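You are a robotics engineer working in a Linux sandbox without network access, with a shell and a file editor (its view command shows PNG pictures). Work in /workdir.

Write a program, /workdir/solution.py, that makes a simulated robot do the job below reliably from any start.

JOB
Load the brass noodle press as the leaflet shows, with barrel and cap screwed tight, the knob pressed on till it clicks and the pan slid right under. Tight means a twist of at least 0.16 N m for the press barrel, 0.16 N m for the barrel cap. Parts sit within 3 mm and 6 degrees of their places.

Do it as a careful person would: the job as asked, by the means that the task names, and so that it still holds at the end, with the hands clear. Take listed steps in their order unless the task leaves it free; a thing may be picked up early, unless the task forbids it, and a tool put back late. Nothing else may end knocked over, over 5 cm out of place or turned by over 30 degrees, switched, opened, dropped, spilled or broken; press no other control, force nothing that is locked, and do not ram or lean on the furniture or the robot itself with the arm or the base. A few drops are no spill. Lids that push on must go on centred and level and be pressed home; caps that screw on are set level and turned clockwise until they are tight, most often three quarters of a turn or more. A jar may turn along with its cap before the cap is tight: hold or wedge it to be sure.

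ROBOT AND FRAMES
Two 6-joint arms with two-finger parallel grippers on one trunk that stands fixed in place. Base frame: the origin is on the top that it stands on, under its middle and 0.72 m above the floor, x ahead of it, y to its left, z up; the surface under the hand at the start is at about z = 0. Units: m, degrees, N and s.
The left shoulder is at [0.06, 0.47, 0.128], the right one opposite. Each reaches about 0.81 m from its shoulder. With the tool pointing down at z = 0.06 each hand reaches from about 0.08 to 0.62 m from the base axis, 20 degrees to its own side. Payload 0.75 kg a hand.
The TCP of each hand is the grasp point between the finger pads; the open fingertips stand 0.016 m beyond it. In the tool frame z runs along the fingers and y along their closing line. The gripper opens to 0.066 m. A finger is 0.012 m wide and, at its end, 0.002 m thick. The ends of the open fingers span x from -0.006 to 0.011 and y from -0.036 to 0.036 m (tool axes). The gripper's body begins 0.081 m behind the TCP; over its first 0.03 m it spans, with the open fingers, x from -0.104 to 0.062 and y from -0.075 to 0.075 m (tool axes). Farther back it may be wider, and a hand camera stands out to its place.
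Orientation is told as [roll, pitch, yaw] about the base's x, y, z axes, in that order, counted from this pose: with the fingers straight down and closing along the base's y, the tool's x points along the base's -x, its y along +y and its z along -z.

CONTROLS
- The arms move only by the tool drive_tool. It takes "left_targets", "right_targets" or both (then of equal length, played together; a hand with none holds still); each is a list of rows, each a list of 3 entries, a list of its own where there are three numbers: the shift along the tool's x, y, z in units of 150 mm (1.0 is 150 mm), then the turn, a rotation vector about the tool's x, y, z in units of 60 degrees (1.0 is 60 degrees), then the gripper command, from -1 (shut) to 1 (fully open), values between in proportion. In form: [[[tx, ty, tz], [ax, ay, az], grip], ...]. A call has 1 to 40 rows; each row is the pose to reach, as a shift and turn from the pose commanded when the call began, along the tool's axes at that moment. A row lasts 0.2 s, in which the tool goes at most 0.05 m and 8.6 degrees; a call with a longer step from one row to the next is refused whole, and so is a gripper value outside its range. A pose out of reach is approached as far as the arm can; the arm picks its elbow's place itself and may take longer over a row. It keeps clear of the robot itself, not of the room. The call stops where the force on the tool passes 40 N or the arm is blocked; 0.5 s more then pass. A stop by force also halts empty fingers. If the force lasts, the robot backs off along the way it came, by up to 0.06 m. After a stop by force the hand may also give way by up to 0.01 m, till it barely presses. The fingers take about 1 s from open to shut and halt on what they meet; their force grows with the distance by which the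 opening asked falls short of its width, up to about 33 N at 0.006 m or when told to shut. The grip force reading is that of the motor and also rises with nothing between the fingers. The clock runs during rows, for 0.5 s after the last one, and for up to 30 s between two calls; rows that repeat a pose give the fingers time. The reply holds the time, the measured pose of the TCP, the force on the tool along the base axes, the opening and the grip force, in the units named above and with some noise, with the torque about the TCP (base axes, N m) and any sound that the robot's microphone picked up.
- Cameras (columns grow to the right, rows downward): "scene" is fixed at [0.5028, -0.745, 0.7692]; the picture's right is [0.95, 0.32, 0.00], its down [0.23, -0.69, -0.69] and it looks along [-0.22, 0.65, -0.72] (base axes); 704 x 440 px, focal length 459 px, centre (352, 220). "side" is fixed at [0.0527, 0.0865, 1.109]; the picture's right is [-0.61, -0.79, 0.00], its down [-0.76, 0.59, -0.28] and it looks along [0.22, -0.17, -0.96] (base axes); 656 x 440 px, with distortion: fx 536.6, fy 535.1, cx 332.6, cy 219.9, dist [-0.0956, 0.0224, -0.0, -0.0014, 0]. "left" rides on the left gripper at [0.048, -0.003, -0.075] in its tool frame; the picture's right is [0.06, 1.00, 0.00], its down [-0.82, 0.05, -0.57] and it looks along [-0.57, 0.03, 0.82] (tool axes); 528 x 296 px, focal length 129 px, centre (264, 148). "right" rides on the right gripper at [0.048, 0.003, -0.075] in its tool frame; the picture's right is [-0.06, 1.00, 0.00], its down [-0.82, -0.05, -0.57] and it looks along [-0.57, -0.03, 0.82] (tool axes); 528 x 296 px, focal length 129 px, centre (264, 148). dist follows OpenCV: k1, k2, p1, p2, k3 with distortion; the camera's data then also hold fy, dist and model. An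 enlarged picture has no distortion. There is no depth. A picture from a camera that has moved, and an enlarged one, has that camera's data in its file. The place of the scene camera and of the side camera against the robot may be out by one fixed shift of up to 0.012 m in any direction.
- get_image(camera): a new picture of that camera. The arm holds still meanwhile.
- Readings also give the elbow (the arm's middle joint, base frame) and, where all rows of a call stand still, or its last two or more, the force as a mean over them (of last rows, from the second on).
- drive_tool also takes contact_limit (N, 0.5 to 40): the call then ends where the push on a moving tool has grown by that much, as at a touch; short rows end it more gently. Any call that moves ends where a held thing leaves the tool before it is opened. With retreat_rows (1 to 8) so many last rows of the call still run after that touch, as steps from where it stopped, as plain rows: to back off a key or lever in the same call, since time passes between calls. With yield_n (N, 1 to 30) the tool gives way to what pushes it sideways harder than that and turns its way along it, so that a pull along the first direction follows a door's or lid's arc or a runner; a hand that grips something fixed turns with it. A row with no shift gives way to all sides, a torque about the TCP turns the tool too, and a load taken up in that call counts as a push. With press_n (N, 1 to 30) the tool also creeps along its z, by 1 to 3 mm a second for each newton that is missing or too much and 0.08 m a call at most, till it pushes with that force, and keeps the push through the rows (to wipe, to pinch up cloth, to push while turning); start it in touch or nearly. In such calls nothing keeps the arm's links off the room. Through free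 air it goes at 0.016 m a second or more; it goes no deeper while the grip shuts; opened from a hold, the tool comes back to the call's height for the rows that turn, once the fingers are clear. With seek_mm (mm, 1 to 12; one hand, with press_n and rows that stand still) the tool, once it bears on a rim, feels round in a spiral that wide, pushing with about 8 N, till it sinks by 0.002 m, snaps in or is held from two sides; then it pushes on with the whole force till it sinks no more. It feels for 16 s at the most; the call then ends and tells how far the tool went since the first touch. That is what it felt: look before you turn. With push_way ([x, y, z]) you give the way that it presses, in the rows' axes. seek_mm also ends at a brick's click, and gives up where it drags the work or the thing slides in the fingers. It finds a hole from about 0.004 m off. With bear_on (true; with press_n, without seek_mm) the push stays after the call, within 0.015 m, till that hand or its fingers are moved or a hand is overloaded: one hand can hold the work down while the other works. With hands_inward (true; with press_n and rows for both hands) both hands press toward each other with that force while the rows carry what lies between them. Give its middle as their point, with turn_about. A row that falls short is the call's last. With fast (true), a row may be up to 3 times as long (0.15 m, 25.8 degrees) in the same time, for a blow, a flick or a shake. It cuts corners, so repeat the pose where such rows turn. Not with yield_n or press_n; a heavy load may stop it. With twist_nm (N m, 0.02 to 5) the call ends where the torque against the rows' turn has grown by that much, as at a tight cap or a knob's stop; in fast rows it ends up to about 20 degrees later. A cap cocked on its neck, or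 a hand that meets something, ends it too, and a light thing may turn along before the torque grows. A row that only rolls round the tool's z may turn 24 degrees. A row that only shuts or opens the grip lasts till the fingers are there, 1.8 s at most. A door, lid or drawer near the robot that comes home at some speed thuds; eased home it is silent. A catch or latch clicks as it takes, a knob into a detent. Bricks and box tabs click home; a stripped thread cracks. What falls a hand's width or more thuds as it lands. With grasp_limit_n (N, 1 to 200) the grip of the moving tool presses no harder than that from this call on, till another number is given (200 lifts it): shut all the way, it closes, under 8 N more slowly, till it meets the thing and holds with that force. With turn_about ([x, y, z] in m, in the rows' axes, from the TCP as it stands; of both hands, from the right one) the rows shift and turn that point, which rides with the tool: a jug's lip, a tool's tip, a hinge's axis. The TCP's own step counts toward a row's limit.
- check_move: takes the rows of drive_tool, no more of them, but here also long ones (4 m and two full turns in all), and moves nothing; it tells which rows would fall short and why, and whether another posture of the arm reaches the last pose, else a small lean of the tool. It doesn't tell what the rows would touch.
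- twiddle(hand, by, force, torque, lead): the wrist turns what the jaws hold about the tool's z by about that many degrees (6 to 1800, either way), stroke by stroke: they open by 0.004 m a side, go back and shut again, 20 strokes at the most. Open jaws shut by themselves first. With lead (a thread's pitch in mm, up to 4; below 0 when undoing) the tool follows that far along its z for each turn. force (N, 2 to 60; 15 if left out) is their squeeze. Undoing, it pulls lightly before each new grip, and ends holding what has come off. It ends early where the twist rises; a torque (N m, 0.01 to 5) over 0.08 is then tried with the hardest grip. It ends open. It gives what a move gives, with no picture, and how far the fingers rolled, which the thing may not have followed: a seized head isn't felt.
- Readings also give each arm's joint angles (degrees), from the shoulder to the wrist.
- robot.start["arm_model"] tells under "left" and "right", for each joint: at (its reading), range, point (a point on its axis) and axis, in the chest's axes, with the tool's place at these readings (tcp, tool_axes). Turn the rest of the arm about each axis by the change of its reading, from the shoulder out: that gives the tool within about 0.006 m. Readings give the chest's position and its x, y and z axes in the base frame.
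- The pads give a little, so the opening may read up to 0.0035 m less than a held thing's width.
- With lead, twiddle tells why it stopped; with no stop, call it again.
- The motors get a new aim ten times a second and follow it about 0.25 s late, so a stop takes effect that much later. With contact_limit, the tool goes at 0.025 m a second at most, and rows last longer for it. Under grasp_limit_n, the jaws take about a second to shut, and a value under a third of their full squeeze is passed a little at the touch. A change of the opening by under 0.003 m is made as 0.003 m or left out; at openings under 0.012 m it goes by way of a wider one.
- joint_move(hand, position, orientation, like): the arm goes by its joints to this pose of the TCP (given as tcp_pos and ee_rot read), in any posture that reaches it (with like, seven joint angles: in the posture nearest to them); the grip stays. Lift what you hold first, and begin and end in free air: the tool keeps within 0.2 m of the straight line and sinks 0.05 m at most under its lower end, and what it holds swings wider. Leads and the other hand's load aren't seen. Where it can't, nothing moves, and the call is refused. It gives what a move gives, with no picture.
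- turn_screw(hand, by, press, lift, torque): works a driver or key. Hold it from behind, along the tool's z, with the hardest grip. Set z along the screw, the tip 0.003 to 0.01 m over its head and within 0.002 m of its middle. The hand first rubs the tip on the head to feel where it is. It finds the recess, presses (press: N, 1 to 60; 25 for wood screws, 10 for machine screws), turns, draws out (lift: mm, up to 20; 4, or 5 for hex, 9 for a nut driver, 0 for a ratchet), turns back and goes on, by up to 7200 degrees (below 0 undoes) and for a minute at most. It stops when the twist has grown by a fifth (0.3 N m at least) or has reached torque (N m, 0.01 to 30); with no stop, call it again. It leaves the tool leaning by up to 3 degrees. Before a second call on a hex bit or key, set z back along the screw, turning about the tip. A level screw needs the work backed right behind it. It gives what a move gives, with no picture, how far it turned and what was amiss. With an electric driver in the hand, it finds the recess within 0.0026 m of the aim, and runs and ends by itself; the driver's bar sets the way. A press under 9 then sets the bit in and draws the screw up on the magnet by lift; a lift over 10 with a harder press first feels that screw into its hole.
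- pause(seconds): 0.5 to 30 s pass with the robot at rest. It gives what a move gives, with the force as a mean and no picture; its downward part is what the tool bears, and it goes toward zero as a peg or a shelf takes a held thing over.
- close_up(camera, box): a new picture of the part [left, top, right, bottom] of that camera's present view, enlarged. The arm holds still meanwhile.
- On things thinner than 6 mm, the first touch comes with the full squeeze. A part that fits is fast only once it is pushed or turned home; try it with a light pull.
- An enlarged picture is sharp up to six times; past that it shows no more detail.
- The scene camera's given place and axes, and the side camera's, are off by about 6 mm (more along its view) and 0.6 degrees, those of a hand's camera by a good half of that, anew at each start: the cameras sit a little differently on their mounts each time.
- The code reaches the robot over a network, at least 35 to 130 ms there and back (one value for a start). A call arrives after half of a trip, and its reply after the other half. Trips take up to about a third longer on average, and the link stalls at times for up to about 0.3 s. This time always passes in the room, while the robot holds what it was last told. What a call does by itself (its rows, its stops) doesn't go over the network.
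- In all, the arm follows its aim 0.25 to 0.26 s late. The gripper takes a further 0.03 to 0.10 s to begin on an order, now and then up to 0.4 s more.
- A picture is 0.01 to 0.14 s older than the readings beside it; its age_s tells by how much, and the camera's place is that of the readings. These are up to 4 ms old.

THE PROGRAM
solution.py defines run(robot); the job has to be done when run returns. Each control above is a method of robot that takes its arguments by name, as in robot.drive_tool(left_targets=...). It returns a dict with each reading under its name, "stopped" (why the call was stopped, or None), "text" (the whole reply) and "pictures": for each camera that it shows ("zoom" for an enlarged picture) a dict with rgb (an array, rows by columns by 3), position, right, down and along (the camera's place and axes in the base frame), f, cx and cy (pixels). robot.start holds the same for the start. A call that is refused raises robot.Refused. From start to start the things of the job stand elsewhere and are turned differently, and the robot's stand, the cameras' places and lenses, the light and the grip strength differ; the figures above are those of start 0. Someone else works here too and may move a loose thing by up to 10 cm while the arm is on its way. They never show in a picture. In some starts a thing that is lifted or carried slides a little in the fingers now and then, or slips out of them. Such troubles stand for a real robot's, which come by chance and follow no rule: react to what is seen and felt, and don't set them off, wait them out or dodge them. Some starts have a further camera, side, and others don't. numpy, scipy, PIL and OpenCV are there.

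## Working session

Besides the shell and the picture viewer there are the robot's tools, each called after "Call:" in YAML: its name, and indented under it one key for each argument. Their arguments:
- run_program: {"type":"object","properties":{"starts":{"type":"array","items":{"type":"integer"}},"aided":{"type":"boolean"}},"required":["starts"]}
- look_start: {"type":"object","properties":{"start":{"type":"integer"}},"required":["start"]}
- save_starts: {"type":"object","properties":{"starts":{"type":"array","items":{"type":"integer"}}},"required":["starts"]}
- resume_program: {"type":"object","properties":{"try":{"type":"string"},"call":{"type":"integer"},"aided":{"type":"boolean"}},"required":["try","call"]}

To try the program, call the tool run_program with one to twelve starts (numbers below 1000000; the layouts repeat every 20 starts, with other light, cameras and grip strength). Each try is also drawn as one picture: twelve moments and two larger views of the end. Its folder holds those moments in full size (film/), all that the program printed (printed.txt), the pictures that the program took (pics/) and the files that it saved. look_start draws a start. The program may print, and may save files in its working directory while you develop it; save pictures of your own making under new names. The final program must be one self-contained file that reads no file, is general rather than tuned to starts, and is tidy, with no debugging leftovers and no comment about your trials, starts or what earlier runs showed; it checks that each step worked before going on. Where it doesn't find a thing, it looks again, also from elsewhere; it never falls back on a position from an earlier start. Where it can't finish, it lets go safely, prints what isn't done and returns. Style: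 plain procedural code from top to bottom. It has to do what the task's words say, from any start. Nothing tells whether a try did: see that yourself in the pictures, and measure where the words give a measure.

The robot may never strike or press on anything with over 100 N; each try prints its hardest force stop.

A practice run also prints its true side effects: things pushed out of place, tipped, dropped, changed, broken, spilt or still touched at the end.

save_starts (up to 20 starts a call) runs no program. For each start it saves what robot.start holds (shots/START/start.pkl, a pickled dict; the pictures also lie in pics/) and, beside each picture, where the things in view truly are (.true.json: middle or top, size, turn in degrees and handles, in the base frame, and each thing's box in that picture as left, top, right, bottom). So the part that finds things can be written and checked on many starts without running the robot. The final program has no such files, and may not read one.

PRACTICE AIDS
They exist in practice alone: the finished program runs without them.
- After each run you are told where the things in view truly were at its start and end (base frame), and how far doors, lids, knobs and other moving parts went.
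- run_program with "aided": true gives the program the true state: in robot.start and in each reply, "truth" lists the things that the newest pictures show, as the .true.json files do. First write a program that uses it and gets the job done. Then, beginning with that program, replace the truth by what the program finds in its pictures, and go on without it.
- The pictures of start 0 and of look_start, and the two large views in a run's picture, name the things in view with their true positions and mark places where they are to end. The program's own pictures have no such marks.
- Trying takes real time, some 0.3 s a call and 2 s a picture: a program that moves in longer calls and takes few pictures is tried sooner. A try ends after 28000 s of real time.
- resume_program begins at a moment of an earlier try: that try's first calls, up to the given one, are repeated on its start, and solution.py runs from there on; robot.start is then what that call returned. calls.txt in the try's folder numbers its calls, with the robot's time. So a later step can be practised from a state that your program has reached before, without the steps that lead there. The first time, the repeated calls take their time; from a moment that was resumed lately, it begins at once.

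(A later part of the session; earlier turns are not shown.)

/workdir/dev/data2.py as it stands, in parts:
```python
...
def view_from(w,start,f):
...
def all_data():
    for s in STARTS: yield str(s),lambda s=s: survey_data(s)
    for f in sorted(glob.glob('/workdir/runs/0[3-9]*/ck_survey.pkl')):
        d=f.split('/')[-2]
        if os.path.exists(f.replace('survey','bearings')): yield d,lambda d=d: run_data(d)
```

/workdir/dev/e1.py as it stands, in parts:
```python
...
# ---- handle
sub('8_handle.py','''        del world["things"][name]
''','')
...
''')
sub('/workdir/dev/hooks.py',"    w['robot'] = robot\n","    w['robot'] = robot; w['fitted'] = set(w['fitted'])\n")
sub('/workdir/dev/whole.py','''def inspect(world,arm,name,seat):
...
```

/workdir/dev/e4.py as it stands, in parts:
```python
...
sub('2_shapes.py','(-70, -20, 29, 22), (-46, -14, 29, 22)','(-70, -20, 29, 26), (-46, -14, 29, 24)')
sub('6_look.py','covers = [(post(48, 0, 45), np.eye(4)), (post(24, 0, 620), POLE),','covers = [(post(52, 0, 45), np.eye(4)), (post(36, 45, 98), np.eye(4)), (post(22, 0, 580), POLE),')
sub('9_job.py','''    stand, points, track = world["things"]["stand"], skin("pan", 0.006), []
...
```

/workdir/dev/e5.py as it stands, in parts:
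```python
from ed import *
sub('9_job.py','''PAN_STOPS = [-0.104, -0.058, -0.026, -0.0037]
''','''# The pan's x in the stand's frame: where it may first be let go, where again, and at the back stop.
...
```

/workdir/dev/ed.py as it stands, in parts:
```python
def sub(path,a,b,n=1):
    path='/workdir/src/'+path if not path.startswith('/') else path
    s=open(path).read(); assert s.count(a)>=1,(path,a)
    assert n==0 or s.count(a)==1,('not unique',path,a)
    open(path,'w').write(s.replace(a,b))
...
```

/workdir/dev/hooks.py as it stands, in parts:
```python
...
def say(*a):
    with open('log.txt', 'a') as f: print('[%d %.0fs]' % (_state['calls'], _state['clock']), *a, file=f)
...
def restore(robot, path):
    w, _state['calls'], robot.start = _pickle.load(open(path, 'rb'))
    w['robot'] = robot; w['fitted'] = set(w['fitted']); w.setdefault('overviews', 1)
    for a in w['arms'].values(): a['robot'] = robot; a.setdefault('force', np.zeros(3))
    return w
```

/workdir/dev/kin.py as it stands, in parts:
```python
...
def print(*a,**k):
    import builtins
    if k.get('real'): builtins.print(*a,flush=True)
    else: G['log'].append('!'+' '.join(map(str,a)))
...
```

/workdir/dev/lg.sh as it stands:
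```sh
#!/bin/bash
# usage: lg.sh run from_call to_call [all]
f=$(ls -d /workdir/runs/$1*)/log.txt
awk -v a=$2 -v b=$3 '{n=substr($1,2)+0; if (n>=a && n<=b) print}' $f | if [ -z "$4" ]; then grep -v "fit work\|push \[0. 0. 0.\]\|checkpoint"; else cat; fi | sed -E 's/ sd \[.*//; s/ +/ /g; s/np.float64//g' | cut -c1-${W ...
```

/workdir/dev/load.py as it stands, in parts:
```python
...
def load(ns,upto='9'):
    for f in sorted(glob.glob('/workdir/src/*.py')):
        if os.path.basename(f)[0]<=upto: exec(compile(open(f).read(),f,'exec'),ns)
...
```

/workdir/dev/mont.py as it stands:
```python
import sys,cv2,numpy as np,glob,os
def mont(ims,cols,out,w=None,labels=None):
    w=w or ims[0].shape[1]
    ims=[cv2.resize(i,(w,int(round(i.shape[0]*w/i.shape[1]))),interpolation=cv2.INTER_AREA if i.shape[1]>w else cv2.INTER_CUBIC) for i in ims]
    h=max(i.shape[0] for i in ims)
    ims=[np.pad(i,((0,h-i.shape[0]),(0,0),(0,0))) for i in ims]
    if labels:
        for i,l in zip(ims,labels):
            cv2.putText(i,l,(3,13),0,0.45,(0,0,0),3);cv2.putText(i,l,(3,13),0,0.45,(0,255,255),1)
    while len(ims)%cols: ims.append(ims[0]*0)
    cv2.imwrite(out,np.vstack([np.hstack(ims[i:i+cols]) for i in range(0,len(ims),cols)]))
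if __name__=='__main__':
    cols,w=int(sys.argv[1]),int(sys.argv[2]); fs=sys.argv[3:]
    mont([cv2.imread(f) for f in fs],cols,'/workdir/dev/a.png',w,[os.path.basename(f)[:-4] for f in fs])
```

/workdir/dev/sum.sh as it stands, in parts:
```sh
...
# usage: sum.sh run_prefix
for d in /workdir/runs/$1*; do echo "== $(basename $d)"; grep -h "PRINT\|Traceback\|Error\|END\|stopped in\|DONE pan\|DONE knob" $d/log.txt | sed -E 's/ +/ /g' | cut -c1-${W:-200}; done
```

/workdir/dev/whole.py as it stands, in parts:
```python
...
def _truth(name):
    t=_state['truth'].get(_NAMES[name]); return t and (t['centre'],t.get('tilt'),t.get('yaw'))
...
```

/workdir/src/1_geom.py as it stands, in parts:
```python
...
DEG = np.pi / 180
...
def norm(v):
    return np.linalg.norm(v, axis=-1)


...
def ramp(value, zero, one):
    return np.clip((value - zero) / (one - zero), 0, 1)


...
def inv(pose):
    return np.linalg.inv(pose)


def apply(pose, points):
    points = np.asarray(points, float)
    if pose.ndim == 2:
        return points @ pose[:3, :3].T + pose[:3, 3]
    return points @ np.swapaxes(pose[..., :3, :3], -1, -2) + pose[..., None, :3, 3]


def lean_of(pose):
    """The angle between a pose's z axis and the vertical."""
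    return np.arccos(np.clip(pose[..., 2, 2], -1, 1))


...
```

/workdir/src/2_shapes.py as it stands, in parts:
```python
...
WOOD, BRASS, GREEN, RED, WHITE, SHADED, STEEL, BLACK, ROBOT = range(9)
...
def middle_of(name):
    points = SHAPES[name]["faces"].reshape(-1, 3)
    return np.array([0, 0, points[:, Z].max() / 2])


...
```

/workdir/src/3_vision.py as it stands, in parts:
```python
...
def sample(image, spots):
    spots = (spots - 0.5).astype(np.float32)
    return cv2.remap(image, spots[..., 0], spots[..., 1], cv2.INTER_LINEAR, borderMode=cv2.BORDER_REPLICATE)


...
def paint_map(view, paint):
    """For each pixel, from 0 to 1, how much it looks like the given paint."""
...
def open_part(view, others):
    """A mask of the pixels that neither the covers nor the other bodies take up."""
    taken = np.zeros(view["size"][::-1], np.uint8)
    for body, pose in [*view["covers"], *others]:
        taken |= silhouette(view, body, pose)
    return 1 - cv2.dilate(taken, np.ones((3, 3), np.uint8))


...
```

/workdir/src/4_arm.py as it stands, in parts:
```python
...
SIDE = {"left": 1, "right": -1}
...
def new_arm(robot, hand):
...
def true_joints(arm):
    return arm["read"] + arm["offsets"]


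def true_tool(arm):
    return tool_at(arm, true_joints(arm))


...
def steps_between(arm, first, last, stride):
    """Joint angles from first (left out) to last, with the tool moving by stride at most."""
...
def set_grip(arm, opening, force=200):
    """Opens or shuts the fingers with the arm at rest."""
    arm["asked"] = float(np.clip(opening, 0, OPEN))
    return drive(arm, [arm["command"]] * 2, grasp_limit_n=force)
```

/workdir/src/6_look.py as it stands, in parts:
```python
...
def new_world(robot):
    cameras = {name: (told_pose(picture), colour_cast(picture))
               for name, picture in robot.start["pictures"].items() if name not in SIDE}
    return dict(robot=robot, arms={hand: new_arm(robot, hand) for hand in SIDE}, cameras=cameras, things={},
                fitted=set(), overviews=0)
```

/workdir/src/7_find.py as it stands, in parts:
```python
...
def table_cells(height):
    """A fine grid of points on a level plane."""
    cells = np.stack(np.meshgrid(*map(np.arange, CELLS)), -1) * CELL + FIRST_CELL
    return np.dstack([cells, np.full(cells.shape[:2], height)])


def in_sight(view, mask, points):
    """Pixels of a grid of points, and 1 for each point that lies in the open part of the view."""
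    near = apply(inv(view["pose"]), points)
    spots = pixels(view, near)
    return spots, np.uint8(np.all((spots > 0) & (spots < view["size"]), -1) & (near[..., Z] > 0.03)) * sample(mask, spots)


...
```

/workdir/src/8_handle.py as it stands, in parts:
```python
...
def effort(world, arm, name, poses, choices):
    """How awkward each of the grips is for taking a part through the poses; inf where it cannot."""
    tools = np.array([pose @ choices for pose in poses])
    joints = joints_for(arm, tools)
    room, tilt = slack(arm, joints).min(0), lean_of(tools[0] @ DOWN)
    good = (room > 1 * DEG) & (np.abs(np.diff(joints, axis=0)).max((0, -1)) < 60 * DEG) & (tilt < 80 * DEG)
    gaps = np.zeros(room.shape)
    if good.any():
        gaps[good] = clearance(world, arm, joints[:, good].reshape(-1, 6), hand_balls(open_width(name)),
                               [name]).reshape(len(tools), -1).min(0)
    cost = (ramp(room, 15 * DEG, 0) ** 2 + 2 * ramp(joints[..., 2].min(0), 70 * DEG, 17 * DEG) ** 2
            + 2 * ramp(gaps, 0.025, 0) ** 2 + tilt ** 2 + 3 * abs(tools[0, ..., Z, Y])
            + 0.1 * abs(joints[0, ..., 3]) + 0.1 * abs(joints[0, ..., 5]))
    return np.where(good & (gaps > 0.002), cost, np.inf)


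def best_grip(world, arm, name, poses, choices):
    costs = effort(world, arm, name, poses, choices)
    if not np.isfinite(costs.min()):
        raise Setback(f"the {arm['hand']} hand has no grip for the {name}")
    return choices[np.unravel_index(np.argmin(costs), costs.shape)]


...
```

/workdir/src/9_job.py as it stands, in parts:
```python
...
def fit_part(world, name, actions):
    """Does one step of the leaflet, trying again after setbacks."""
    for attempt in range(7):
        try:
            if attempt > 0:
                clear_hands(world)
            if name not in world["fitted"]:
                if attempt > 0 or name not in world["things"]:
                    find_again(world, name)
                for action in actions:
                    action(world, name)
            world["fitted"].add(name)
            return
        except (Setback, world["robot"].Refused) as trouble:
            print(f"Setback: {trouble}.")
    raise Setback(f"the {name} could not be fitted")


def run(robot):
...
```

Call:
resume_program:
  try: "046_start61"
  call: 153
  aided: true

```text
start 61: the program ran to its end; ended at 513 s after 99 calls; force stops 0; side effects: none; picture: runs/047_start61/film.png
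truly, at the start (base frame, m): die cup middle [0.183, 0.201, 0.009], turned 157.0 degrees; pandan dough middle [0.039, -0.082, 0.023], turned -102.0 degrees; piston middle [0.124, 0.083, 0.044], turned 42.0 degrees; catch pan middle [0.332, -0.373, 0.02], turned 180.0 degrees; press barrel middle [0.311, 0.057, 0.026], turned 93.0 degrees; barrel cap middle [0.024, -0.2, 0.009], turned 178.0 degrees; push knob middle [0.14, -0.241, 0.016], turned 57.0 degrees; leaflet middle [0.479, -0.05, 0.133], turned -87.0 degrees; flat dough saucer middle [0.09, 0.25, 0.003], turned -90.0 degrees; colander middle [0.47, 0.39, 0.063], turned -82.0 degrees
truly, at the end (base frame, m): die cup middle [0.179, -0.05, 0.099], turned -67.0 degrees; pandan dough middle [0.039, -0.082, 0.023], turned -102.0 degrees; piston middle [0.124, 0.083, 0.044], turned 42.0 degrees; catch pan middle [0.332, -0.373, 0.02], turned 180.0 degrees; press barrel middle [0.311, 0.057, 0.026], turned 93.0 degrees; barrel cap middle [0.024, -0.2, 0.009], turned 178.0 degrees; push knob middle [0.14, -0.241, 0.016], turned 57.0 degrees; colander middle [0.47, 0.39, 0.063], turned -82.0 degrees; flat dough saucer middle [0.09, 0.25, 0.003], turned -90.0 degrees
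the die cup does not seem to sit in its place
Setback: the fingers missed the die cup.
Setback: the die cup is not where it was.
Setback: the die cup is not where it was.
Setback: the die cup is not where it was.
Setback: the die cup is not where it was.
Setback: the die cup is not where it was.
Setback: the die cup is not where it was.
Stopping: the die cup could not be fitted. Not fitted: die cup, dough, barrel, piston, cap, knob, pan
```

```bash
cd /workdir && W=200 dev/lg.sh 047_start61 150 215 | head -70; cd runs/047_start61/pics; ls | grep png | sort -n | tr '\n' ' '; python3 /workdir/dev/mont.py 4 400 $(ls | grep zoom.png | sort -n | head -16)
```

```text
[156 178s] fit die cup 0.86 n90 moved [-0.69 -0.24 -0.09] [-0.19 -0.12 0.18]
[156 178s] fit die cup 0.86 n89 moved [-0.04 0.04 0. ] [0.12 0.17 0.21]
[156 178s] ENDS die cup lean 0 ['0.12', '0.80'] FLIP
[156 178s] INSPECT die cup True [ -0.72 -0.18 106.91] 179.8 truth ([0.179, -0.05, 0.099], 180, -67.0)
[156 178s] PRINT the die cup does not seem to sit in its place
[156 178s] ===== die cup cpu 2
[156 178s] PLAN die cup left 2 -127.5 (array([0.23, 0.2 , 0.02]), (90.0)) 20.7s
[158 204s] fit die cup 0.90 n64 moved [ 1.21 -0.81 0.66] [-0.08 0.02 1.28]
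[158 204s] fit die cup 0.89 n64 moved [ 3.61 12.14 0.59] [-0.09 0.01 0.72]
[158 204s] ENDS die cup lean 180 ['0.60', '0.00'] 
[160 206s] fit die cup 0.77 n80 moved [-1.64 0.51 -0.56] [ 0.13 -0.09 0.56]
[165 210s] creep [ 5.88 2.23 13.85] -> [ 0.2 -0.65 -0.04] rot [ 0.1 2.58 -0.33] in 5 elbow 101
[166 210s] fit die cup 0.86 n76 moved [0.44 0.17 0.28] [ 0.06 0.14 -0.82]
[169 212s] creep [-0.23 -0.82 12.8 ] -> [-0.39 -0.33 0.7 ] rot [0.05 2.34 0.64] in 3 elbow 102
[170 212s] fit die cup 0.81 n67 moved [ 0.2 -0.13 0.1 ] [ 0.42 0.21 -4.09]
[174 215s] creep [-0.59 -0.21 8.6 ] -> [-0.1 0.49 -0.17] rot [-0.01 1.75 4.7 ] in 4 elbow 102
[175 216s] GRASP die cup left opening 44.9 est [-0.54 -0.38 98.9 ] truth ([0.179, -0.05, 0.099], 180, -67.0) tilt 51
[175 216s] PRINT Setback: the fingers missed the die cup.
[184 230s] fit die cup 0.90 n47 moved [-0.5 -0.28 -0.04] [-0.01 -0.65 0.1 ]
[184 230s] fit die cup 0.90 n47 moved [-0.5 -0.28 -0.04] [-0.01 -0.65 0.1 ]
[184 230s] fit die cup 0.26 n82 moved [-0.4 -0.26 -1.63] [ 0.36 -0.61 -0.03]
[184 230s] ENDS die cup lean 1 ['0.07', '0.72'] FLIP
[184 230s] INSPECT die cup True [ -0.69 -0.28 106.96] 179.3 truth ([0.179, -0.05, 0.099], 180, -67.0)
[184 230s] PLAN die cup left 2 -127.5 (array([0.23, 0.2 , 0.02]), (90.0)) 23.0s
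[187 264s] fit die cup 0.05 n62 moved [-1.08 -1.2 0.19] [ 0.02 -0.01 -0.04]
[187 264s] fit die cup 0.22 n123 moved [ 4.13 -15.68 0.07] [ 0.01 -0.01 0.18]
[187 264s] PRINT Setback: the die cup is not where it was.
[196 277s] fit die cup 0.90 n48 moved [-0.48 -0.25 -0.09] [ 0.01 -0.66 -0.04]
[196 277s] fit die cup 0.90 n48 moved [-0.48 -0.25 -0.09] [ 0.01 -0.66 -0.04]
[196 277s] fit die cup 0.21 n121 moved [-1. -0.28 1.13] [ 1.07 -0.78 -0.13]
[196 277s] ENDS die cup lean 1 ['0.06', '0.72'] FLIP
[196 277s] INSPECT die cup True [ -0.68 -0.26 106.91] 179.3 truth ([0.179, -0.05, 0.099], 180, -67.0)
[196 277s] PLAN die cup left 2 -127.5 (array([0.23, 0.2 , 0.02]), (90.0)) 24.4s
[199 312s] fit die cup 0.04 n63 moved [-1.31 -1.36 0.09] [ 0.03 0.01 -0.26]
[199 312s] fit die cup 0.13 n122 moved [ 5.88 -14.15 -0.1 ] [-0.01 0.02 -0.35]
[199 312s] PRINT Setback: the die cup is not where it was.
[208 327s] fit die cup 0.90 n47 moved [-0.49 -0.25 -0.08] [ 0.03 -0.67 0.04]
[208 327s] fit die cup 0.90 n47 moved [-0.49 -0.25 -0.08] [ 0.03 -0.67 0.04]
[208 327s] fit die cup 0.25 n78 moved [-0.47 -0.22 -1.72] [ 0.04 -0.4 -0.12]
[208 327s] ENDS die cup lean 1 ['0.06', '0.72'] FLIP
[208 327s] INSPECT die cup True [ -0.69 -0.26 106.92] 179.3 truth ([0.179, -0.05, 0.099], 180, -67.0)
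[208 327s] PLAN die cup left 2 -127.5 (array([0.23, 0.2 , 0.02]), (90.0)) 23.3s
[211 360s] fit die cup 0.03 n62 moved [-1.19 -1.03 0.1 ] [0.03 0. 0.92]
[211 360s] fit die cup 0.01 n113 moved [-0.89 2.78 -0.06] [0.05 0.01 1.37]
[211 360s] PRINT Setback: the die cup is not where it was.
176_zoom.png 177_zoom.png 178_zoom.png 179_zoom.png 182_zoom.png 184_zoom.png 190_zoom.png 194_zoom.png 208_zoom.png 209_zoom.png 210_zoom.png 214_zoom.png 222_zoom.png 223_zoom.png 224_zoom.png 228_zoom.png 236_zoom.png 237_zoom.png 238_zoom.png 242_zoom.png 250_zoom.png 251_zoom.png 252_zoom.png 256_zoom.png 263_zoom.png 264_zoom.png 265_zoom.png 269_zoom.png 276_zoom.png 277_zoom.png 278_zoom.png 282_zoom.png 
```

View /workdir/dev/a.png

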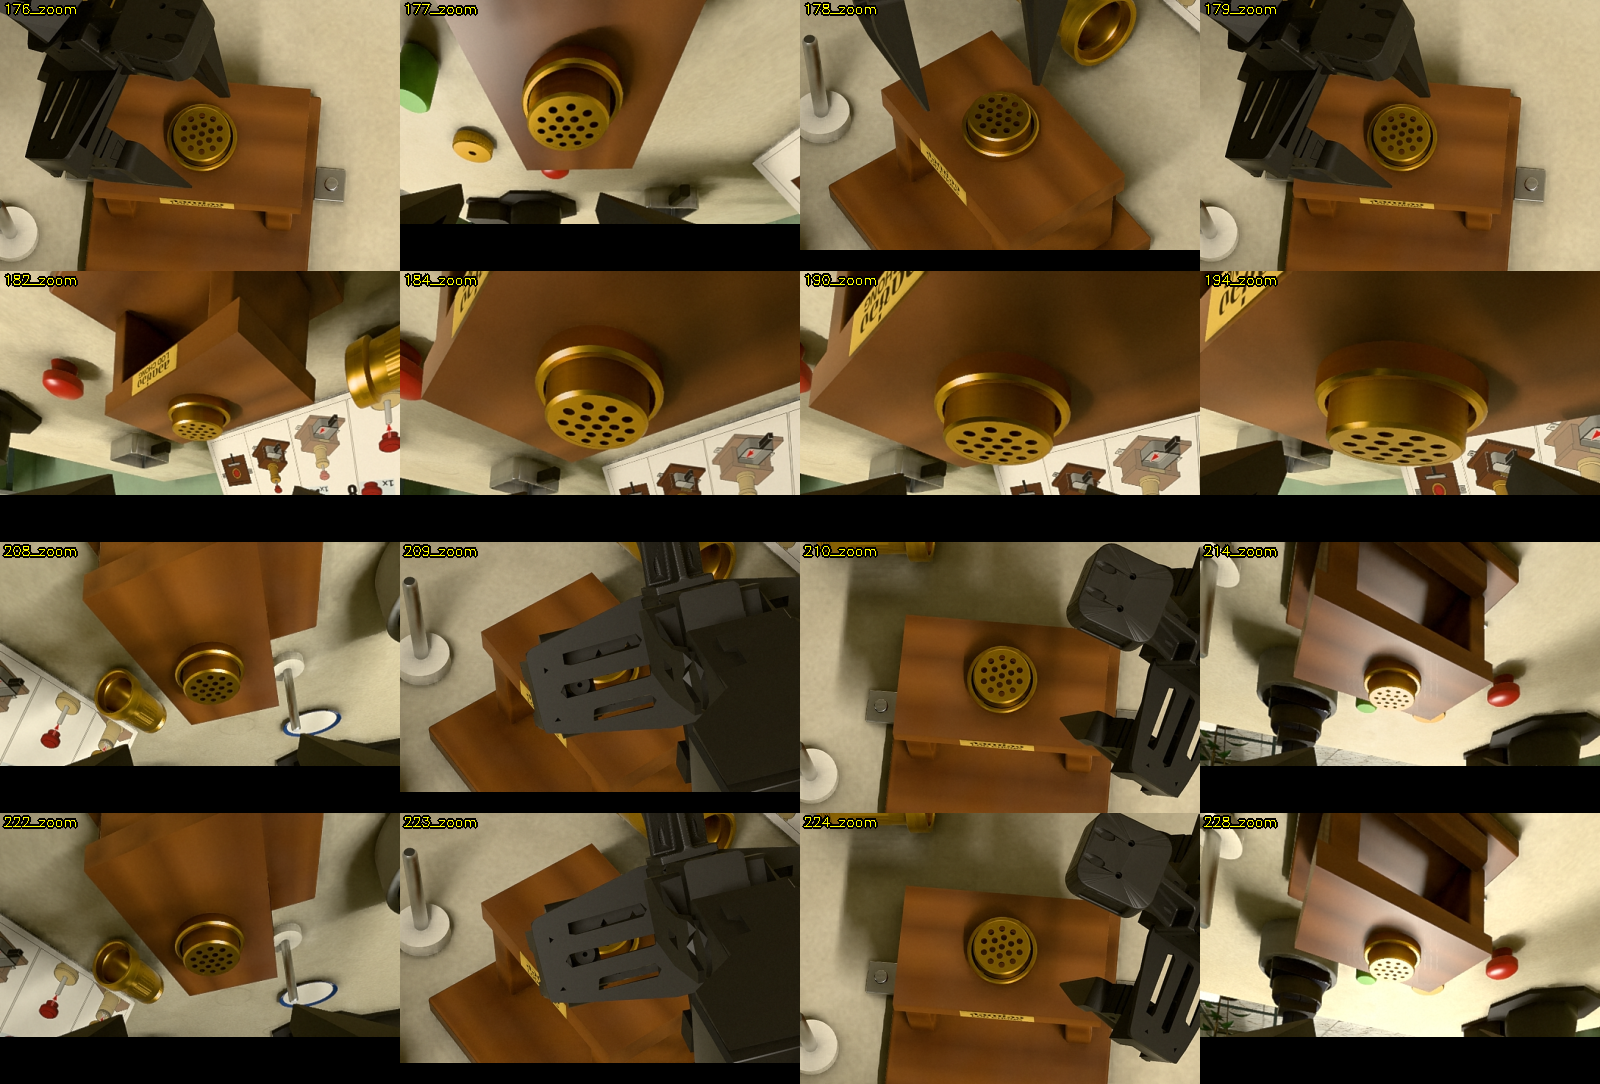

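```bash
cd /workdir/dev && cat > t9.py <<'E'
from data2 import *
d='/workdir/runs/046_start61'
w,n,start=pickle.load(open(d+'/ck_die_cup.pkl','rb'))
v=view_from(w,start,'/workdir/runs/047_start61/pics/214_zoom.png')
im=cv2.imread('/workdir/runs/047_start61/pics/214_zoom.png')[...,::-1]
s=im.shape[1]/400
print(im.shape,v['tag'])
for nm,(x,y) in dict(face=(193,160),face2=(178,152),wall=(193,133),table=(330,40),table2=(60,60),table3=(260,190),wood=(140,120)).items():
    p=im[int(y*s)-1:int(y*s)+2,int(x*s)-1:int(x*s)+2].reshape(-1,3).max(0); q=v['rgb'][int(y*s),int(x*s)]; l=np.log(q+20)
    print(nm,p,q,'red %.2f yellow %.2f light %.2f'%(l[0]-l[1],l[1]-l[2],l[1]),paint_map(v,BRASS)[int(y*s),int(x*s)])
for tag,get in all_data():
    V,w,T=get(); out=[]
    for v in V:
        if v['tag'] in SIDE:
            P=table_cells(0)[150:450:6,80:260:6]; sp,seen=in_sight(v,open_part(v,[]),P)
            if seen.sum()>20: out.append(np.percentile(sample(v['rgb'],sp)[seen>0][:,0],90))
    print(tag,np.round(out))
E
python3 t9.py
```

```text
(296, 528, 3) left
face [255 246 206] [245.   234.92 201.09] red 0.04 yellow 0.14 light 5.54 0.0
face2 [255 241 199] [175.64 159.22 120.98] red 0.09 yellow 0.24 light 5.19 0.0
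wall [73 42  0] [62.37 35.22  0.  ] red 0.40 yellow 1.02 light 4.01 0.51975894
table [220 204 166] [211.27 200.72 169.22] red 0.05 yellow 0.15 light 5.40 0.0
table2 [160 147 114] [154.12 145.93 116.77] red 0.05 yellow 0.19 light 5.11 0.0
table3 [248 231 191] [240.12 228.52 196.27] red 0.05 yellow 0.14 light 5.52 0.0
wood [167 131 105] [162.01 128.77 106.02] red 0.20 yellow 0.17 light 5.00 0.0
20 [164. 169. 183. 174. 199. 198. 181. 181.]
21 [178. 147. 203. 183. 165. 194. 177. 180.]
2 [170. 179. 175. 173. 171. 186. 172. 176.]
23 [161. 167. 181. 195. 190. 209. 211. 218.]
24 [197. 206. 229. 189. 208. 247. 239. 247.]
25 [232. 249. 229. 248. 206. 232. 211. 237.]
26 [207. 214. 232. 240. 195. 216. 189. 203.]
27 [173. 169. 169. 161. 158. 199. 165. 179.]
28 [145. 145. 176. 157. 192. 186. 180. 192.]
29 [171. 172. 190. 187. 177. 203. 186. 194.]
30 [177. 185. 171. 202. 178. 215. 181. 195.]
31 [161. 154. 182. 163. 175. 200. 178. 191.]
32 [212. 201. 211. 218. 198. 221. 188. 214.]
33 [187. 206. 210. 203. 185. 189. 195. 200.]
34 [166. 163. 172. 174. 160. 177. 175. 168.]
35 [188. 184. 190. 188. 193. 212. 184. 201.]
36 [204. 193. 227. 211. 205. 217. 182. 192.]
37 [149. 151. 162. 164. 143. 153. 149. 152.]
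38 [170. 194. 191. 191. 172. 177. 164. 166.]
39 [151. 153. 172. 173. 153. 164. 167. 171.]
034_start42 [187. 183. 209. 194. 230. 242. 202. 202.]
035_start40 [171. 158. 180. 170. 184. 198. 168. 188.]
035_start41 [252. 237. 263. 263. 185. 228. 214. 186.]
035_start43 [173. 158. 182. 185. 167. 175. 150. 148.]
035_start44 [201. 184. 205. 197. 188. 211. 193. 204.]
037_start41 [252. 237. 263. 263. 186. 229. 215. 186.]
037_start43 [173. 159. 182. 185. 167. 175. 150. 147.]
037_start49 [172. 162. 192. 194. 181. 209. 183. 203.]
037_start50 [192. 185. 214. 186. 205. 222. 170. 196.]
046_start61 [178. 186. 207. 197. 189. 237. 220. 210.]
046_start64 [164. 153. 167. 162. 152. 166. 140. 161.]
046_start65 [155. 151. 159. 155. 185. 183. 159. 180.]
046_start66 [178. 177. 208. 174. 195. 203. 165. 184.]
046_start67 [173. 179. 178. 179. 150. 185. 144. 193.]
046_start68 [181. 172. 173. 184. 165. 184. 160. 184.]
```

```bash
cd /workdir/dev && python3 - <<'E'
from ed import *
sub('8_handle.py','''    return np.where(good & (gaps > 0.002), cost, np.inf)
''','''    for tool in world["shunned"]:
        apart = inv(tool) @ tools[0]
        angle = np.arccos(np.clip((np.trace(apart, axis1=-2, axis2=-1) - 2) / 2, -1, 1))
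        cost += 1.5 * ramp(norm(apart[..., :3, 3]), 0.05, 0.03) * ramp(angle, 55 * DEG, 20 * DEG)
    return np.where(good & (gaps > 0.002), cost, np.inf)
''')
sub('8_handle.py','''    return choices[np.unravel_index(np.argmin(costs), costs.shape)]
''','''    grip = choices[np.unravel_index(np.argmin(costs), costs.shape)]
    world["last grip"] = [poses[0] @ grip]
    return grip
''')
sub('6_look.py','''    return dict(robot=robot, arms={hand: new_arm(robot, hand) for hand in SIDE}, cameras=cameras, things={},
                fitted=set(), overviews=0)''','''    return dict(robot=robot, arms={hand: new_arm(robot, hand) for hand in SIDE}, cameras=cameras, things={},
                fitted=set(), overviews=0, shunned=[], last_grip=[])''')
sub('8_handle.py','world["last grip"]','world["last_grip"]')
sub('9_job.py','''    """Does one step of the leaflet, trying again after setbacks."""
    for attempt in range(7):''','''    """Does one step of the leaflet, trying again after setbacks. From the second on, it shuns the grip that failed."""
    world["shunned"] = []
    for attempt in range(8):''')
sub('9_job.py','''            print(f"Setback: {trouble}.")
''','''            print(f"Setback: {trouble}.")
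            if attempt > 0:
                world["shunned"] += world["last_grip"]
''')
sub('/workdir/dev/hooks.py',"w.setdefault('overviews', 1)","w.setdefault('overviews', 1); w.setdefault('shunned', []); w.setdefault('last_grip', [])")
E
cat > drop.py <<'E'
# practice only: lets each part fall once, part way through its first carry
_dropped=set(); _DROP=["die cup","dough","barrel","piston","cap","knob","pan"]; _share=[0.35]
_follow=follow
def follow(arm,path,stride=0.04,free=True,**k):
    st=[s.name for s in _tb.extract_stack(limit=4)]
    if arm['held'] and arm['held'][0] in _DROP and arm['held'][0] not in _dropped and 'carry' in st:
        name=arm['held'][0]; _dropped.add(name)
        a=true_joints(arm); pts=[]
        for b in path: pts+=steps_between(arm,a,b,0.02); a=b
        _follow(arm,pts[:max(1,int(len(pts)*_share[0]))],stride,free)
        say('DROP',name,'from',(true_tool(arm)@arm['held'][1])[:3,3]*1000)
        set_grip(arm,arm['opening']+0.008); set_grip(arm,0)
    return _follow(arm,path,stride,free,**k)
_take=take
def take(world,arm,name,kind):
    say('TAKE',name,'est',apply(world['things'][name],middle_of(name))*1000,'lean %.0f'%(lean_of(world['things'][name])/DEG),'truth',_truth(name))
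    return _take(world,arm,name,kind)
E
cd .. && ./build.sh dev/dbg.py dev/whole.py dev/drop.py
```

```text
(no output)
```

Call:
run_program:
  starts: [66,71]
  aided: true

```text
start 66: the program ran to its end; ended at 1413 s after 1262 calls; force stops 0; side effects: none; picture: runs/048_start66/film.png
truly, at the start (base frame, m): die cup middle [0.166, -0.054, 0.009], turned -27.0 degrees; pandan dough middle [0.324, 0.391, 0.023], turned 179.0 degrees; piston middle [0.39, 0.116, 0.044], turned 139.0 degrees; catch pan middle [0.367, -0.282, 0.02], turned -136.0 degrees; press barrel middle [0.434, 0.204, 0.026], turned -18.0 degrees; barrel cap middle [0.403, -0.126, 0.009], turned 92.0 degrees; push knob middle [0.098, -0.246, 0.016], turned 90.0 degrees; flat dough saucer middle [0.24, 0.3, 0.003], turned -90.0 degrees; leaflet middle [0.621, 0.03, 0.133], turned -83.0 degrees
truly, at the end (base frame, m): die cup middle [0.33, 0.001, 0.099], turned 10.0 degrees; pandan dough middle [0.331, 0.001, 0.116], turned 135.0 degrees; piston middle [0.33, 0.0, 0.182], turned -128.0 degrees; catch pan middle [0.3, -0.001, 0.034], turned -89.0 degrees; press barrel middle [0.33, 0.0, 0.13], turned -180.0 degrees; barrel cap middle [0.33, 0.0, 0.169], turned 96.0 degrees; push knob middle [0.33, 0.0, 0.23], turned -156.0 degrees; flat dough saucer middle [0.24, 0.3, 0.003], turned -90.0 degrees
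Setback: the die cup slipped out of the fingers.
Setback: the dough slipped out of the fingers.
Setback: the barrel slipped out of the fingers.
Setback: the piston slipped out of the fingers.
Setback: the cap slipped out of the fingers.
Setback: the knob slipped out of the fingers.
Setback: the knob is not where it was.
Setback: the knob is not where it was.
Setback: the pan slipped out of the fingers.
The press is loaded.

start 71: the program ran to its end; ended at 1375 s after 969 calls; force stops 0; side effects: none; picture: runs/048_start71/film.png
truly, at the start (base frame, m): die cup middle [0.263, 0.108, 0.009], turned 34.0 degrees; pandan dough middle [0.413, 0.262, 0.023], turned 166.0 degrees; piston middle [0.349, -0.257, 0.044], turned 146.0 degrees; catch pan middle [0.321, -0.377, 0.02], turned -96.0 degrees; press barrel middle [0.465, -0.008, 0.026], turned 35.0 degrees; barrel cap middle [0.219, -0.166, 0.009], turned 133.0 degrees; push knob middle [0.07, -0.186, 0.016], turned 109.0 degrees; colander middle [0.62, 0.39, 0.063], turned -82.0 degrees; flat dough saucer middle [0.24, 0.25, 0.003], turned -90.0 degrees; leaflet middle [0.633, -0.035, 0.133], turned -90.0 degrees
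truly, at the end (base frame, m): die cup middle [0.33, -0.05, 0.099], turned 6.0 degrees; pandan dough middle [0.331, -0.05, 0.116], turned 136.0 degrees; piston middle [0.305, -0.249, 0.013], turned 133.0 degrees; catch pan middle [0.321, -0.377, 0.02], turned -96.0 degrees; press barrel middle [0.33, -0.05, 0.13], turned -90.0 degrees; barrel cap middle [0.219, -0.166, 0.009], turned 133.0 degrees; push knob middle [0.07, -0.186, 0.016], turned 109.0 degrees; flat dough saucer middle [0.24, 0.25, 0.003], turned -90.0 degrees
Setback: the die cup slipped out of the fingers.
Setback: the dough slipped out of the fingers.
Setback: the barrel slipped out of the fingers.
Setback: the piston slipped out of the fingers.
Setback: the piston is not where it was.
Setback: the piston is not where it was.
Setback: the piston slipped out of the fingers.
Setback: the piston is not where it was.
Setback: no hand can take the piston from where it is.
Setback: no hand can take the piston from where it is.
Setback: the fingers missed the piston.
Stopping: the piston could not be fitted. Not fitted: piston, cap, knob, pan
```

```bash
cd /workdir; for s in 66 71; do grep -h "DROP\|TAKE\|PRINT\|PLAN\|FLIP\|GRASP\|INSPECT\|SURVEY\|END " runs/048_start$s/log.txt | sed -E 's/ +/ /g; s/np.float64//g' | cut -c1-175; echo; done
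```

```text
[52 62s] SURVEY {'leaflet': ([612.0, 21.0, 135.0], 30), 'colander': ([634.0, 432.0, 62.0], 0), 'barrel': ([447.0, 199.0, 26.0], 95), 'cap': ([412.0, -130.0, 8.0], 0), 'die cup
[52 62s] PLAN die cup right 20 7.499999999999999 None 0.8s
[52 62s] TAKE die cup est [176.2 -55.38 8.51] lean 0 truth ([0.166, -0.054, 0.009], 0, -27.0)
[70 99s] GRASP die cup right opening 36.5 est [-161.95 -53.79 7.47] truth ([0.167, -0.054, 0.009], 0, -27.0) tilt 8
[73 103s] DROP die cup from [221.36 -35.72 75.02]
[75 106s] PRINT Setback: the die cup slipped out of the fingers.
[100 136s] SURVEY {'die cup': ([222.0, -36.0, 8.0], 0)} stand [341.14 -3.09]
[100 136s] PLAN die cup right 20 7.499999999999999 None 0.9s
[100 136s] TAKE die cup est [222.18 -36.05 8.22] lean 0 truth ([0.212, -0.035, 0.009], 0, -33.0)
[122 160s] GRASP die cup right opening 36.9 est [-116.7 -35.39 8.49] truth ([0.212, -0.036, 0.009], 0, -33.0) tilt 7
[152 181s] INSPECT die cup True [ 0.06 0.4 90.11] 1.3 truth ([0.33, 0.001, 0.099], 0, 10.0)
[152 181s] PLAN dough left 19 0.0 (array([0.14, 0.08, 0. ]), (0.0)) 4.2s
[153 191s] TAKE dough est [337.26 387.47 22.18] lean 0 truth ([0.324, 0.391, 0.023], 0, 179.0)
[171 207s] GRASP dough left opening 27.0 est [ -7.94 391.9 23.36] truth ([0.324, 0.391, 0.023], 0, 178.0) tilt 2
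[174 211s] DROP dough from [323.64 265.87 36.08]
[176 214s] PRINT Setback: the dough slipped out of the fingers.
[201 237s] SURVEY {'dough': ([325.0, 264.0, 23.0], 0)} stand [341.14 -3.09]
[201 237s] PLAN dough left 21 14.999999999999998 None 0.8s
[201 237s] TAKE dough est [324.56 263.68 22.6 ] lean 0 truth ([0.311, 0.268, 0.023], 0, 158.0)
[219 256s] GRASP dough left opening 26.6 est [-20.33 267.99 23.28] truth ([0.311, 0.268, 0.023], 0, 158.0) tilt 15
[255 282s] INSPECT dough True [ 0.84 -0.87 93.26] 0.8 truth ([0.331, 0.0, 0.116], 0, 134.0)
[255 282s] PLAN barrel left 32 97.5 (array([0.12, 0.26, 0.03]), (94.6)) 22.7s
[255 282s] TAKE barrel est [447.49 199.45 25.65] lean 95 truth ([0.434, 0.204, 0.026], 95, -18.0)
[276 324s] GRASP barrel left opening 45.2 est [103.11 205.93 28.13] truth ([0.434, 0.204, 0.026], 95, -17.0) tilt 3
[279 328s] DROP barrel from [297.01 200.35 109.18]
[281 331s] PRINT Setback: the barrel slipped out of the fingers.
[306 357s] SURVEY {'barrel': ([332.0, 173.0, 26.0], 95)} stand [341.14 -3.09]
[306 357s] PLAN barrel left 29 75.0 None 0.6s
[306 357s] TAKE barrel est [331.69 173.34 26.09] lean 95 truth ([0.32, 0.176, 0.026], 95, -36.0)
[329 385s] GRASP barrel left opening 45.2 est [-10.82 177.09 27.11] truth ([0.32, 0.177, 0.026], 95, -35.0) tilt 20
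[378 418s] INSPECT barrel True [-0.66 -0.05 95.98] 1.0 truth ([0.33, 0.0, 0.136], 0, -179.0)
[488 533s] PLAN piston right 24 37.5 None 0.7s
[488 533s] TAKE piston est [401.97 112.45 44.35] lean 0 truth ([0.39, 0.116, 0.044], 0, 139.0)
[510 551s] GRASP piston right opening 8.7 est [ 61.34 116.8 46.55] truth ([0.389, 0.116, 0.044], 0, 139.0) tilt 38
[513 556s] DROP piston from [370.29 94.37 114.39]
[515 558s] PRINT Setback: the piston slipped out of the fingers.
[540 589s] SURVEY {'piston': ([384.0, 200.0, 44.0], 0)} stand [341.14 -3.09]
[540 589s] PLAN piston left 23 29.999999999999996 None 0.6s
[540 589s] TAKE piston est [383.57 200.35 43.88] lean 0 truth ([0.371, 0.203, 0.044], 0, -103.0)
[560 614s] GRASP piston left opening 8.7 est [ 39.8 204.24 45.84] truth ([0.371, 0.203, 0.044], 0, -103.0) tilt 30
[597 641s] INSPECT piston True [ -0.85 0.43 138.55] 0.9 truth ([0.329, 0.0, 0.182], 0, -125.0)
[597 641s] PLAN cap right 19 0.0 (array([0.16, 0. , 0. ]), (0.0)) 4.6s
[598 651s] TAKE cap est [ 412.39 -129.62 7.73] lean 0 truth ([0.403, -0.126, 0.009], 0, 92.0)
[616 666s] GRASP cap right opening 55.5 est [ 73.55 -126.78 12.26] truth ([0.405, -0.126, 0.009], 0, 92.0) tilt 1
[619 673s] DROP cap from [ 347.9 -132.6 131.46]
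[621 676s] PRINT Setback: the cap slipped out of the fingers.
[646 700s] SURVEY {'cap': ([343.0, -139.0, 8.0], 0)} stand [341.14 -3.09]
[646 700s] PLAN cap right 22 22.5 None 0.8s
[646 700s] TAKE cap est [ 343.14 -138.62 8.13] lean 0 truth ([0.334, -0.135, 0.009], 0, 87.0)
[665 721s] GRASP cap right opening 55.1 est [ 3.95 -136.14 11.36] truth ([0.335, -0.136, 0.009], 0, 87.0) tilt 22
[717 760s] INSPECT cap True [ 0.18 0.18 167.52] 0.9 truth ([0.33, 0.0, 0.175], 0, 71.0)
[856 894s] PLAN knob right 23 29.999999999999996 None 0.6s
[856 894s] TAKE knob est [ 105.47 -246.36 15.5 ] lean 0 truth ([0.098, -0.246, 0.016], 0, 90.0)
[875 919s] GRASP knob right opening 40.3 est [-235.39 -244.7 14.94] truth ([0.097, -0.245, 0.016], 0, 90.0) tilt 31
[878 924s] DROP knob from [ 209.38 -158.86 97.98]
[880 927s] PRINT Setback: the knob slipped out of the fingers.
[905 956s] SURVEY {'knob': ([301.0, -215.0, 15.0], 180)} stand [341.14 -3.09]
[905 956s] PLAN knob right 37 135.0 (array([0.17, 0.15, 0.02]), (90.0)) 61.5s
[905 956s] TAKE knob est [ 301.39 -215.3 15.3 ] lean 180 truth ([0.2, -0.155, 0.112], 17, 42.0)
[927 1010s] GRASP knob right opening 40.3 est [ -35.02 -212.91 17. ] truth ([0.297, -0.211, 0.016], 180, 35.0) tilt 48
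[941 1027s] PLAN knob right 2 -127.5 (array([ 0.09, -0.13, 0.02]), (90.0)) 34.0s
[941 1027s] TAKE knob est [180.1 161.13 21.08] lean 90 truth ([0.174, 0.153, 0.021], 90, -44.0)
[961 1078s] PRINT Setback: the knob is not where it was.
[986 1115s] SURVEY {'knob': ([186.0, 151.0, 21.0], 90)} stand [341.14 -3.09]
[986 1115s] PLAN knob left 26 52.5 None 0.8s
[986 1115s] TAKE knob est [186.17 151.48 21.15] lean 90 truth ([0.174, 0.153, 0.021], 90, -44.0)
[1002 1138s] PRINT Setback: the knob is not where it was.
[1027 1162s] SURVEY {'knob': ([186.0, 152.0, 21.0], 90)} stand [341.14 -3.09]
[1027 1162s] PLAN knob left 12 -52.5 None 0.8s
[1027 1162s] TAKE knob est [186.04 151.59 20.86] lean 90 truth ([0.174, 0.153, 0.021], 90, -44.0)
[1047 1185s] GRASP knob left opening 40.3 est [-157.92 149.52 20.86] truth ([0.175, 0.153, 0.021], 90, -44.0) tilt 37
[1088 1237s] PLAN pan right 15 -29.999999999999996 None 0.4s
[1089 1242s] TAKE pan est [ 389.68 -301.36 18.44] lean 0 truth ([0.368, -0.283, 0.02], 0, -136.0)
[1110 1261s] GRASP pan right opening 13.3 est [ 36.7 -284.18 21.02] truth ([0.369, -0.282, 0.02], 0, -136.0) tilt 1
[1113 1270s] DROP pan from [ 333.73 -182.72 90.82]
[1115 1272s] PRINT Setback: the pan slipped out of the fingers.
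[1140 1301s] SURVEY {'pan': ([330.0, -188.0, 19.0], 0)} stand [341.14 -3.09]
[1140 1301s] PLAN pan right 15 -29.999999999999996 None 0.3s
[1140 1301s] TAKE pan est [ 330.47 -187.76 19.01] lean 0 truth ([0.301, -0.175, 0.02], 0, -116.0)
[1160 1326s] GRASP pan right opening 13.3 est [ -29.78 -175.5 19.68] truth ([0.301, -0.175, 0.02], 0, -116.0) tilt 0
[1221 1378s] GRASP pan right opening 13.3 est [-52.04 0.79 34.91] truth ([0.277, 0.0, 0.034], 0, -90.0) tilt 16
[1261 1405s] INSPECT pan True [-4.83 -0.26 13.86] 0.1 truth ([0.3, -0.001, 0.034], 0, -89.0)
[1262 1413s] PRINT The press is loaded.
[1262 1413s] END cpu 290

[52 59s] SURVEY {'leaflet': ([611.0, -48.0, 134.0], 29), 'colander': ([627.0, 376.0, 63.0], 0), 'barrel': ([465.0, -18.0, 25.0], 95), 'cap': ([215.0, -170.0, 9.0], 0), 'die cu
[52 59s] PLAN die cup right 22 22.5 None 0.7s
[52 59s] TAKE die cup est [265.73 103.29 7.95] lean 0 truth ([0.263, 0.108, 0.009], 0, 34.0)
[72 98s] GRASP die cup right opening 36.3 est [-66.67 159.26 7.7 ] truth ([0.263, 0.108, 0.009], 0, 34.0) tilt 22
[75 102s] DROP die cup from [280.8 65.96 92.67]
[77 105s] PRINT Setback: the die cup slipped out of the fingers.
[102 136s] SURVEY {'die cup': ([246.0, 74.0, 8.0], 0)} stand [328.86 -56.54]
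[102 136s] PLAN die cup right 20 7.499999999999999 None 0.8s
[102 136s] TAKE die cup est [245.81 73.71 7.96] lean 0 truth ([0.243, 0.078, 0.009], 0, 32.0)
[121 161s] GRASP die cup right opening 36.6 est [-86.15 128.92 7.51] truth ([0.244, 0.078, 0.009], 0, 32.0) tilt 7
[150 182s] INSPECT die cup True [-0.8 0.45 90.06] 0.4 truth ([0.329, -0.05, 0.099], 0, 6.0)
[150 182s] PLAN dough left 20 7.499999999999999 (array([ 0.14, -0.06, 0. ]), (0.0)) 3.7s
[151 192s] TAKE dough est [419.05 253.32 22.02] lean 0 truth ([0.413, 0.262, 0.023], 0, 166.0)
[171 210s] GRASP dough left opening 24.6 est [ 82.52 312.55 22.61] truth ([0.413, 0.262, 0.023], 0, 166.0) tilt 8
[174 215s] DROP dough from [352.14 130.32 54.14]
[176 218s] PRINT Setback: the dough slipped out of the fingers.
[201 242s] SURVEY {'dough': ([352.0, 130.0, 22.0], 0)} stand [328.86 -56.54]
[201 242s] PLAN dough left 22 22.5 None 0.7s
[201 242s] TAKE dough est [352.17 130.44 21.92] lean 0 truth ([0.349, 0.138, 0.023], 0, 147.0)
[221 267s] GRASP dough left opening 25.6 est [ 19.39 187.07 22.45] truth ([0.349, 0.138, 0.023], 0, 147.0) tilt 23
[250 288s] INSPECT dough True [ 1.18 -1.7 92.17] 0.5 truth ([0.331, -0.05, 0.116], 0, 136.0)
[250 288s] PLAN barrel left 9 -75.0 None 0.5s
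[250 288s] TAKE barrel est [465.34 -17.68 25.26] lean 95 truth ([0.465, -0.008, 0.026], 95, 35.0)
[273 310s] GRASP barrel left opening 45.3 est [134.39 44.04 26.57] truth ([0.464, -0.007, 0.026], 95, 66.0) tilt 35
[276 315s] DROP barrel from [436.87 -67.49 148.19]
[278 318s] PRINT Setback: the barrel slipped out of the fingers.
[303 346s] SURVEY {'barrel': ([463.0, 65.0, 25.0], 95)} stand [328.86 -56.54]
[303 346s] PLAN barrel left 26 52.5 None 0.5s
[303 346s] TAKE barrel est [463.26 64.66 24.72] lean 95 truth ([0.461, 0.075, 0.026], 95, -9.0)
[327 374s] GRASP barrel left opening 45.2 est [130.67 127.63 26.46] truth ([0.461, 0.075, 0.026], 95, -9.0) tilt 43
[376 412s] INSPECT barrel True [-0.06 0.81 96.6 ] 1.3 truth ([0.33, -0.05, 0.136], 0, -90.0)
[489 531s] PLAN piston right 21 14.999999999999998 None 0.6s
[489 531s] TAKE piston est [ 343.49 -264.36 44.32] lean 0 truth ([0.349, -0.257, 0.044], 0, 146.0)
[509 547s] GRASP piston right opening 8.7 est [ 19.17 -206.61 45.6 ] truth ([0.349, -0.257, 0.044], 0, 147.0) tilt 15
[512 552s] DROP piston from [ 357.47 -197.55 101.66]
[514 554s] PRINT Setback: the piston slipped out of the fingers.
[559 610s] SURVEY {'piston': ([371.0, -124.0, 44.0], 0)} stand [328.86 -56.54]
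[559 610s] PLAN piston right 21 14.999999999999998 None 0.6s
[559 610s] TAKE piston est [ 371.03 -123.6 43.93] lean 0 truth ([0.305, -0.249, 0.013], 101, 133.0)
[577 645s] PRINT Setback: the piston is not where it was.
[642 742s] SURVEY {'piston': ([373.0, -125.0, 44.0], 0)} stand [328.86 -56.54]
[642 742s] PLAN piston right 17 -14.999999999999998 None 0.8s
[642 742s] TAKE piston est [ 372.72 -125.3 43.98] lean 0 truth ([0.305, -0.249, 0.013], 101, 133.0)
[644 776s] PRINT Setback: the piston is not where it was.
[709 876s] SURVEY {'piston': ([371.0, -124.0, 44.0], 0)} stand [328.86 -56.54]
[709 876s] PLAN piston right 21 14.999999999999998 None 0.8s
[709 876s] TAKE piston est [ 371.2 -124.42 43.99] lean 0 truth ([0.305, -0.249, 0.013], 101, 133.0)
[730 930s] GRASP piston right opening 6.8 est [ 42.95 -59.63 44.01] truth ([0.305, -0.249, 0.013], 101, 133.0) tilt 16
[731 933s] PRINT Setback: the piston slipped out of the fingers.
[796 1036s] SURVEY {'piston': ([373.0, -123.0, 44.0], 0)} stand [328.86 -56.54]
[796 1036s] PLAN piston right 17 -14.999999999999998 None 0.8s
[796 1036s] TAKE piston est [ 373.46 -122.67 43.92] lean 0 truth ([0.305, -0.249, 0.013], 101, 133.0)
[798 1069s] PRINT Setback: the piston is not where it was.
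[843 1130s] SURVEY {'piston': ([573.0, 102.0, 13.0], 100)} stand [328.86 -56.54]
[843 1130s] PRINT Setback: no hand can take the piston from where it is.
[883 1196s] SURVEY {'piston': ([705.0, -220.0, 13.0], 100)} stand [328.86 -56.54]
[883 1196s] PRINT Setback: no hand can take the piston from where it is.
[943 1314s] SURVEY {'piston': ([373.0, -123.0, 44.0], 0)} stand [328.86 -56.54]
[943 1314s] PLAN piston right 22 22.5 None 0.8s
[943 1314s] TAKE piston est [ 373.04 -123.33 43.93] lean 0 truth ([0.305, -0.249, 0.013], 101, 133.0)
[964 1364s] GRASP piston right opening 3.2 est [ 42.96 -60.08 43.75] truth ([0.305, -0.249, 0.013], 101, 133.0) tilt 23
[964 1364s] PRINT Setback: the fingers missed the piston.
[964 1364s] PRINT Stopping: the piston could not be fitted. Not fitted: piston, cap, knob, pan
[969 1375s] END cpu 462
```

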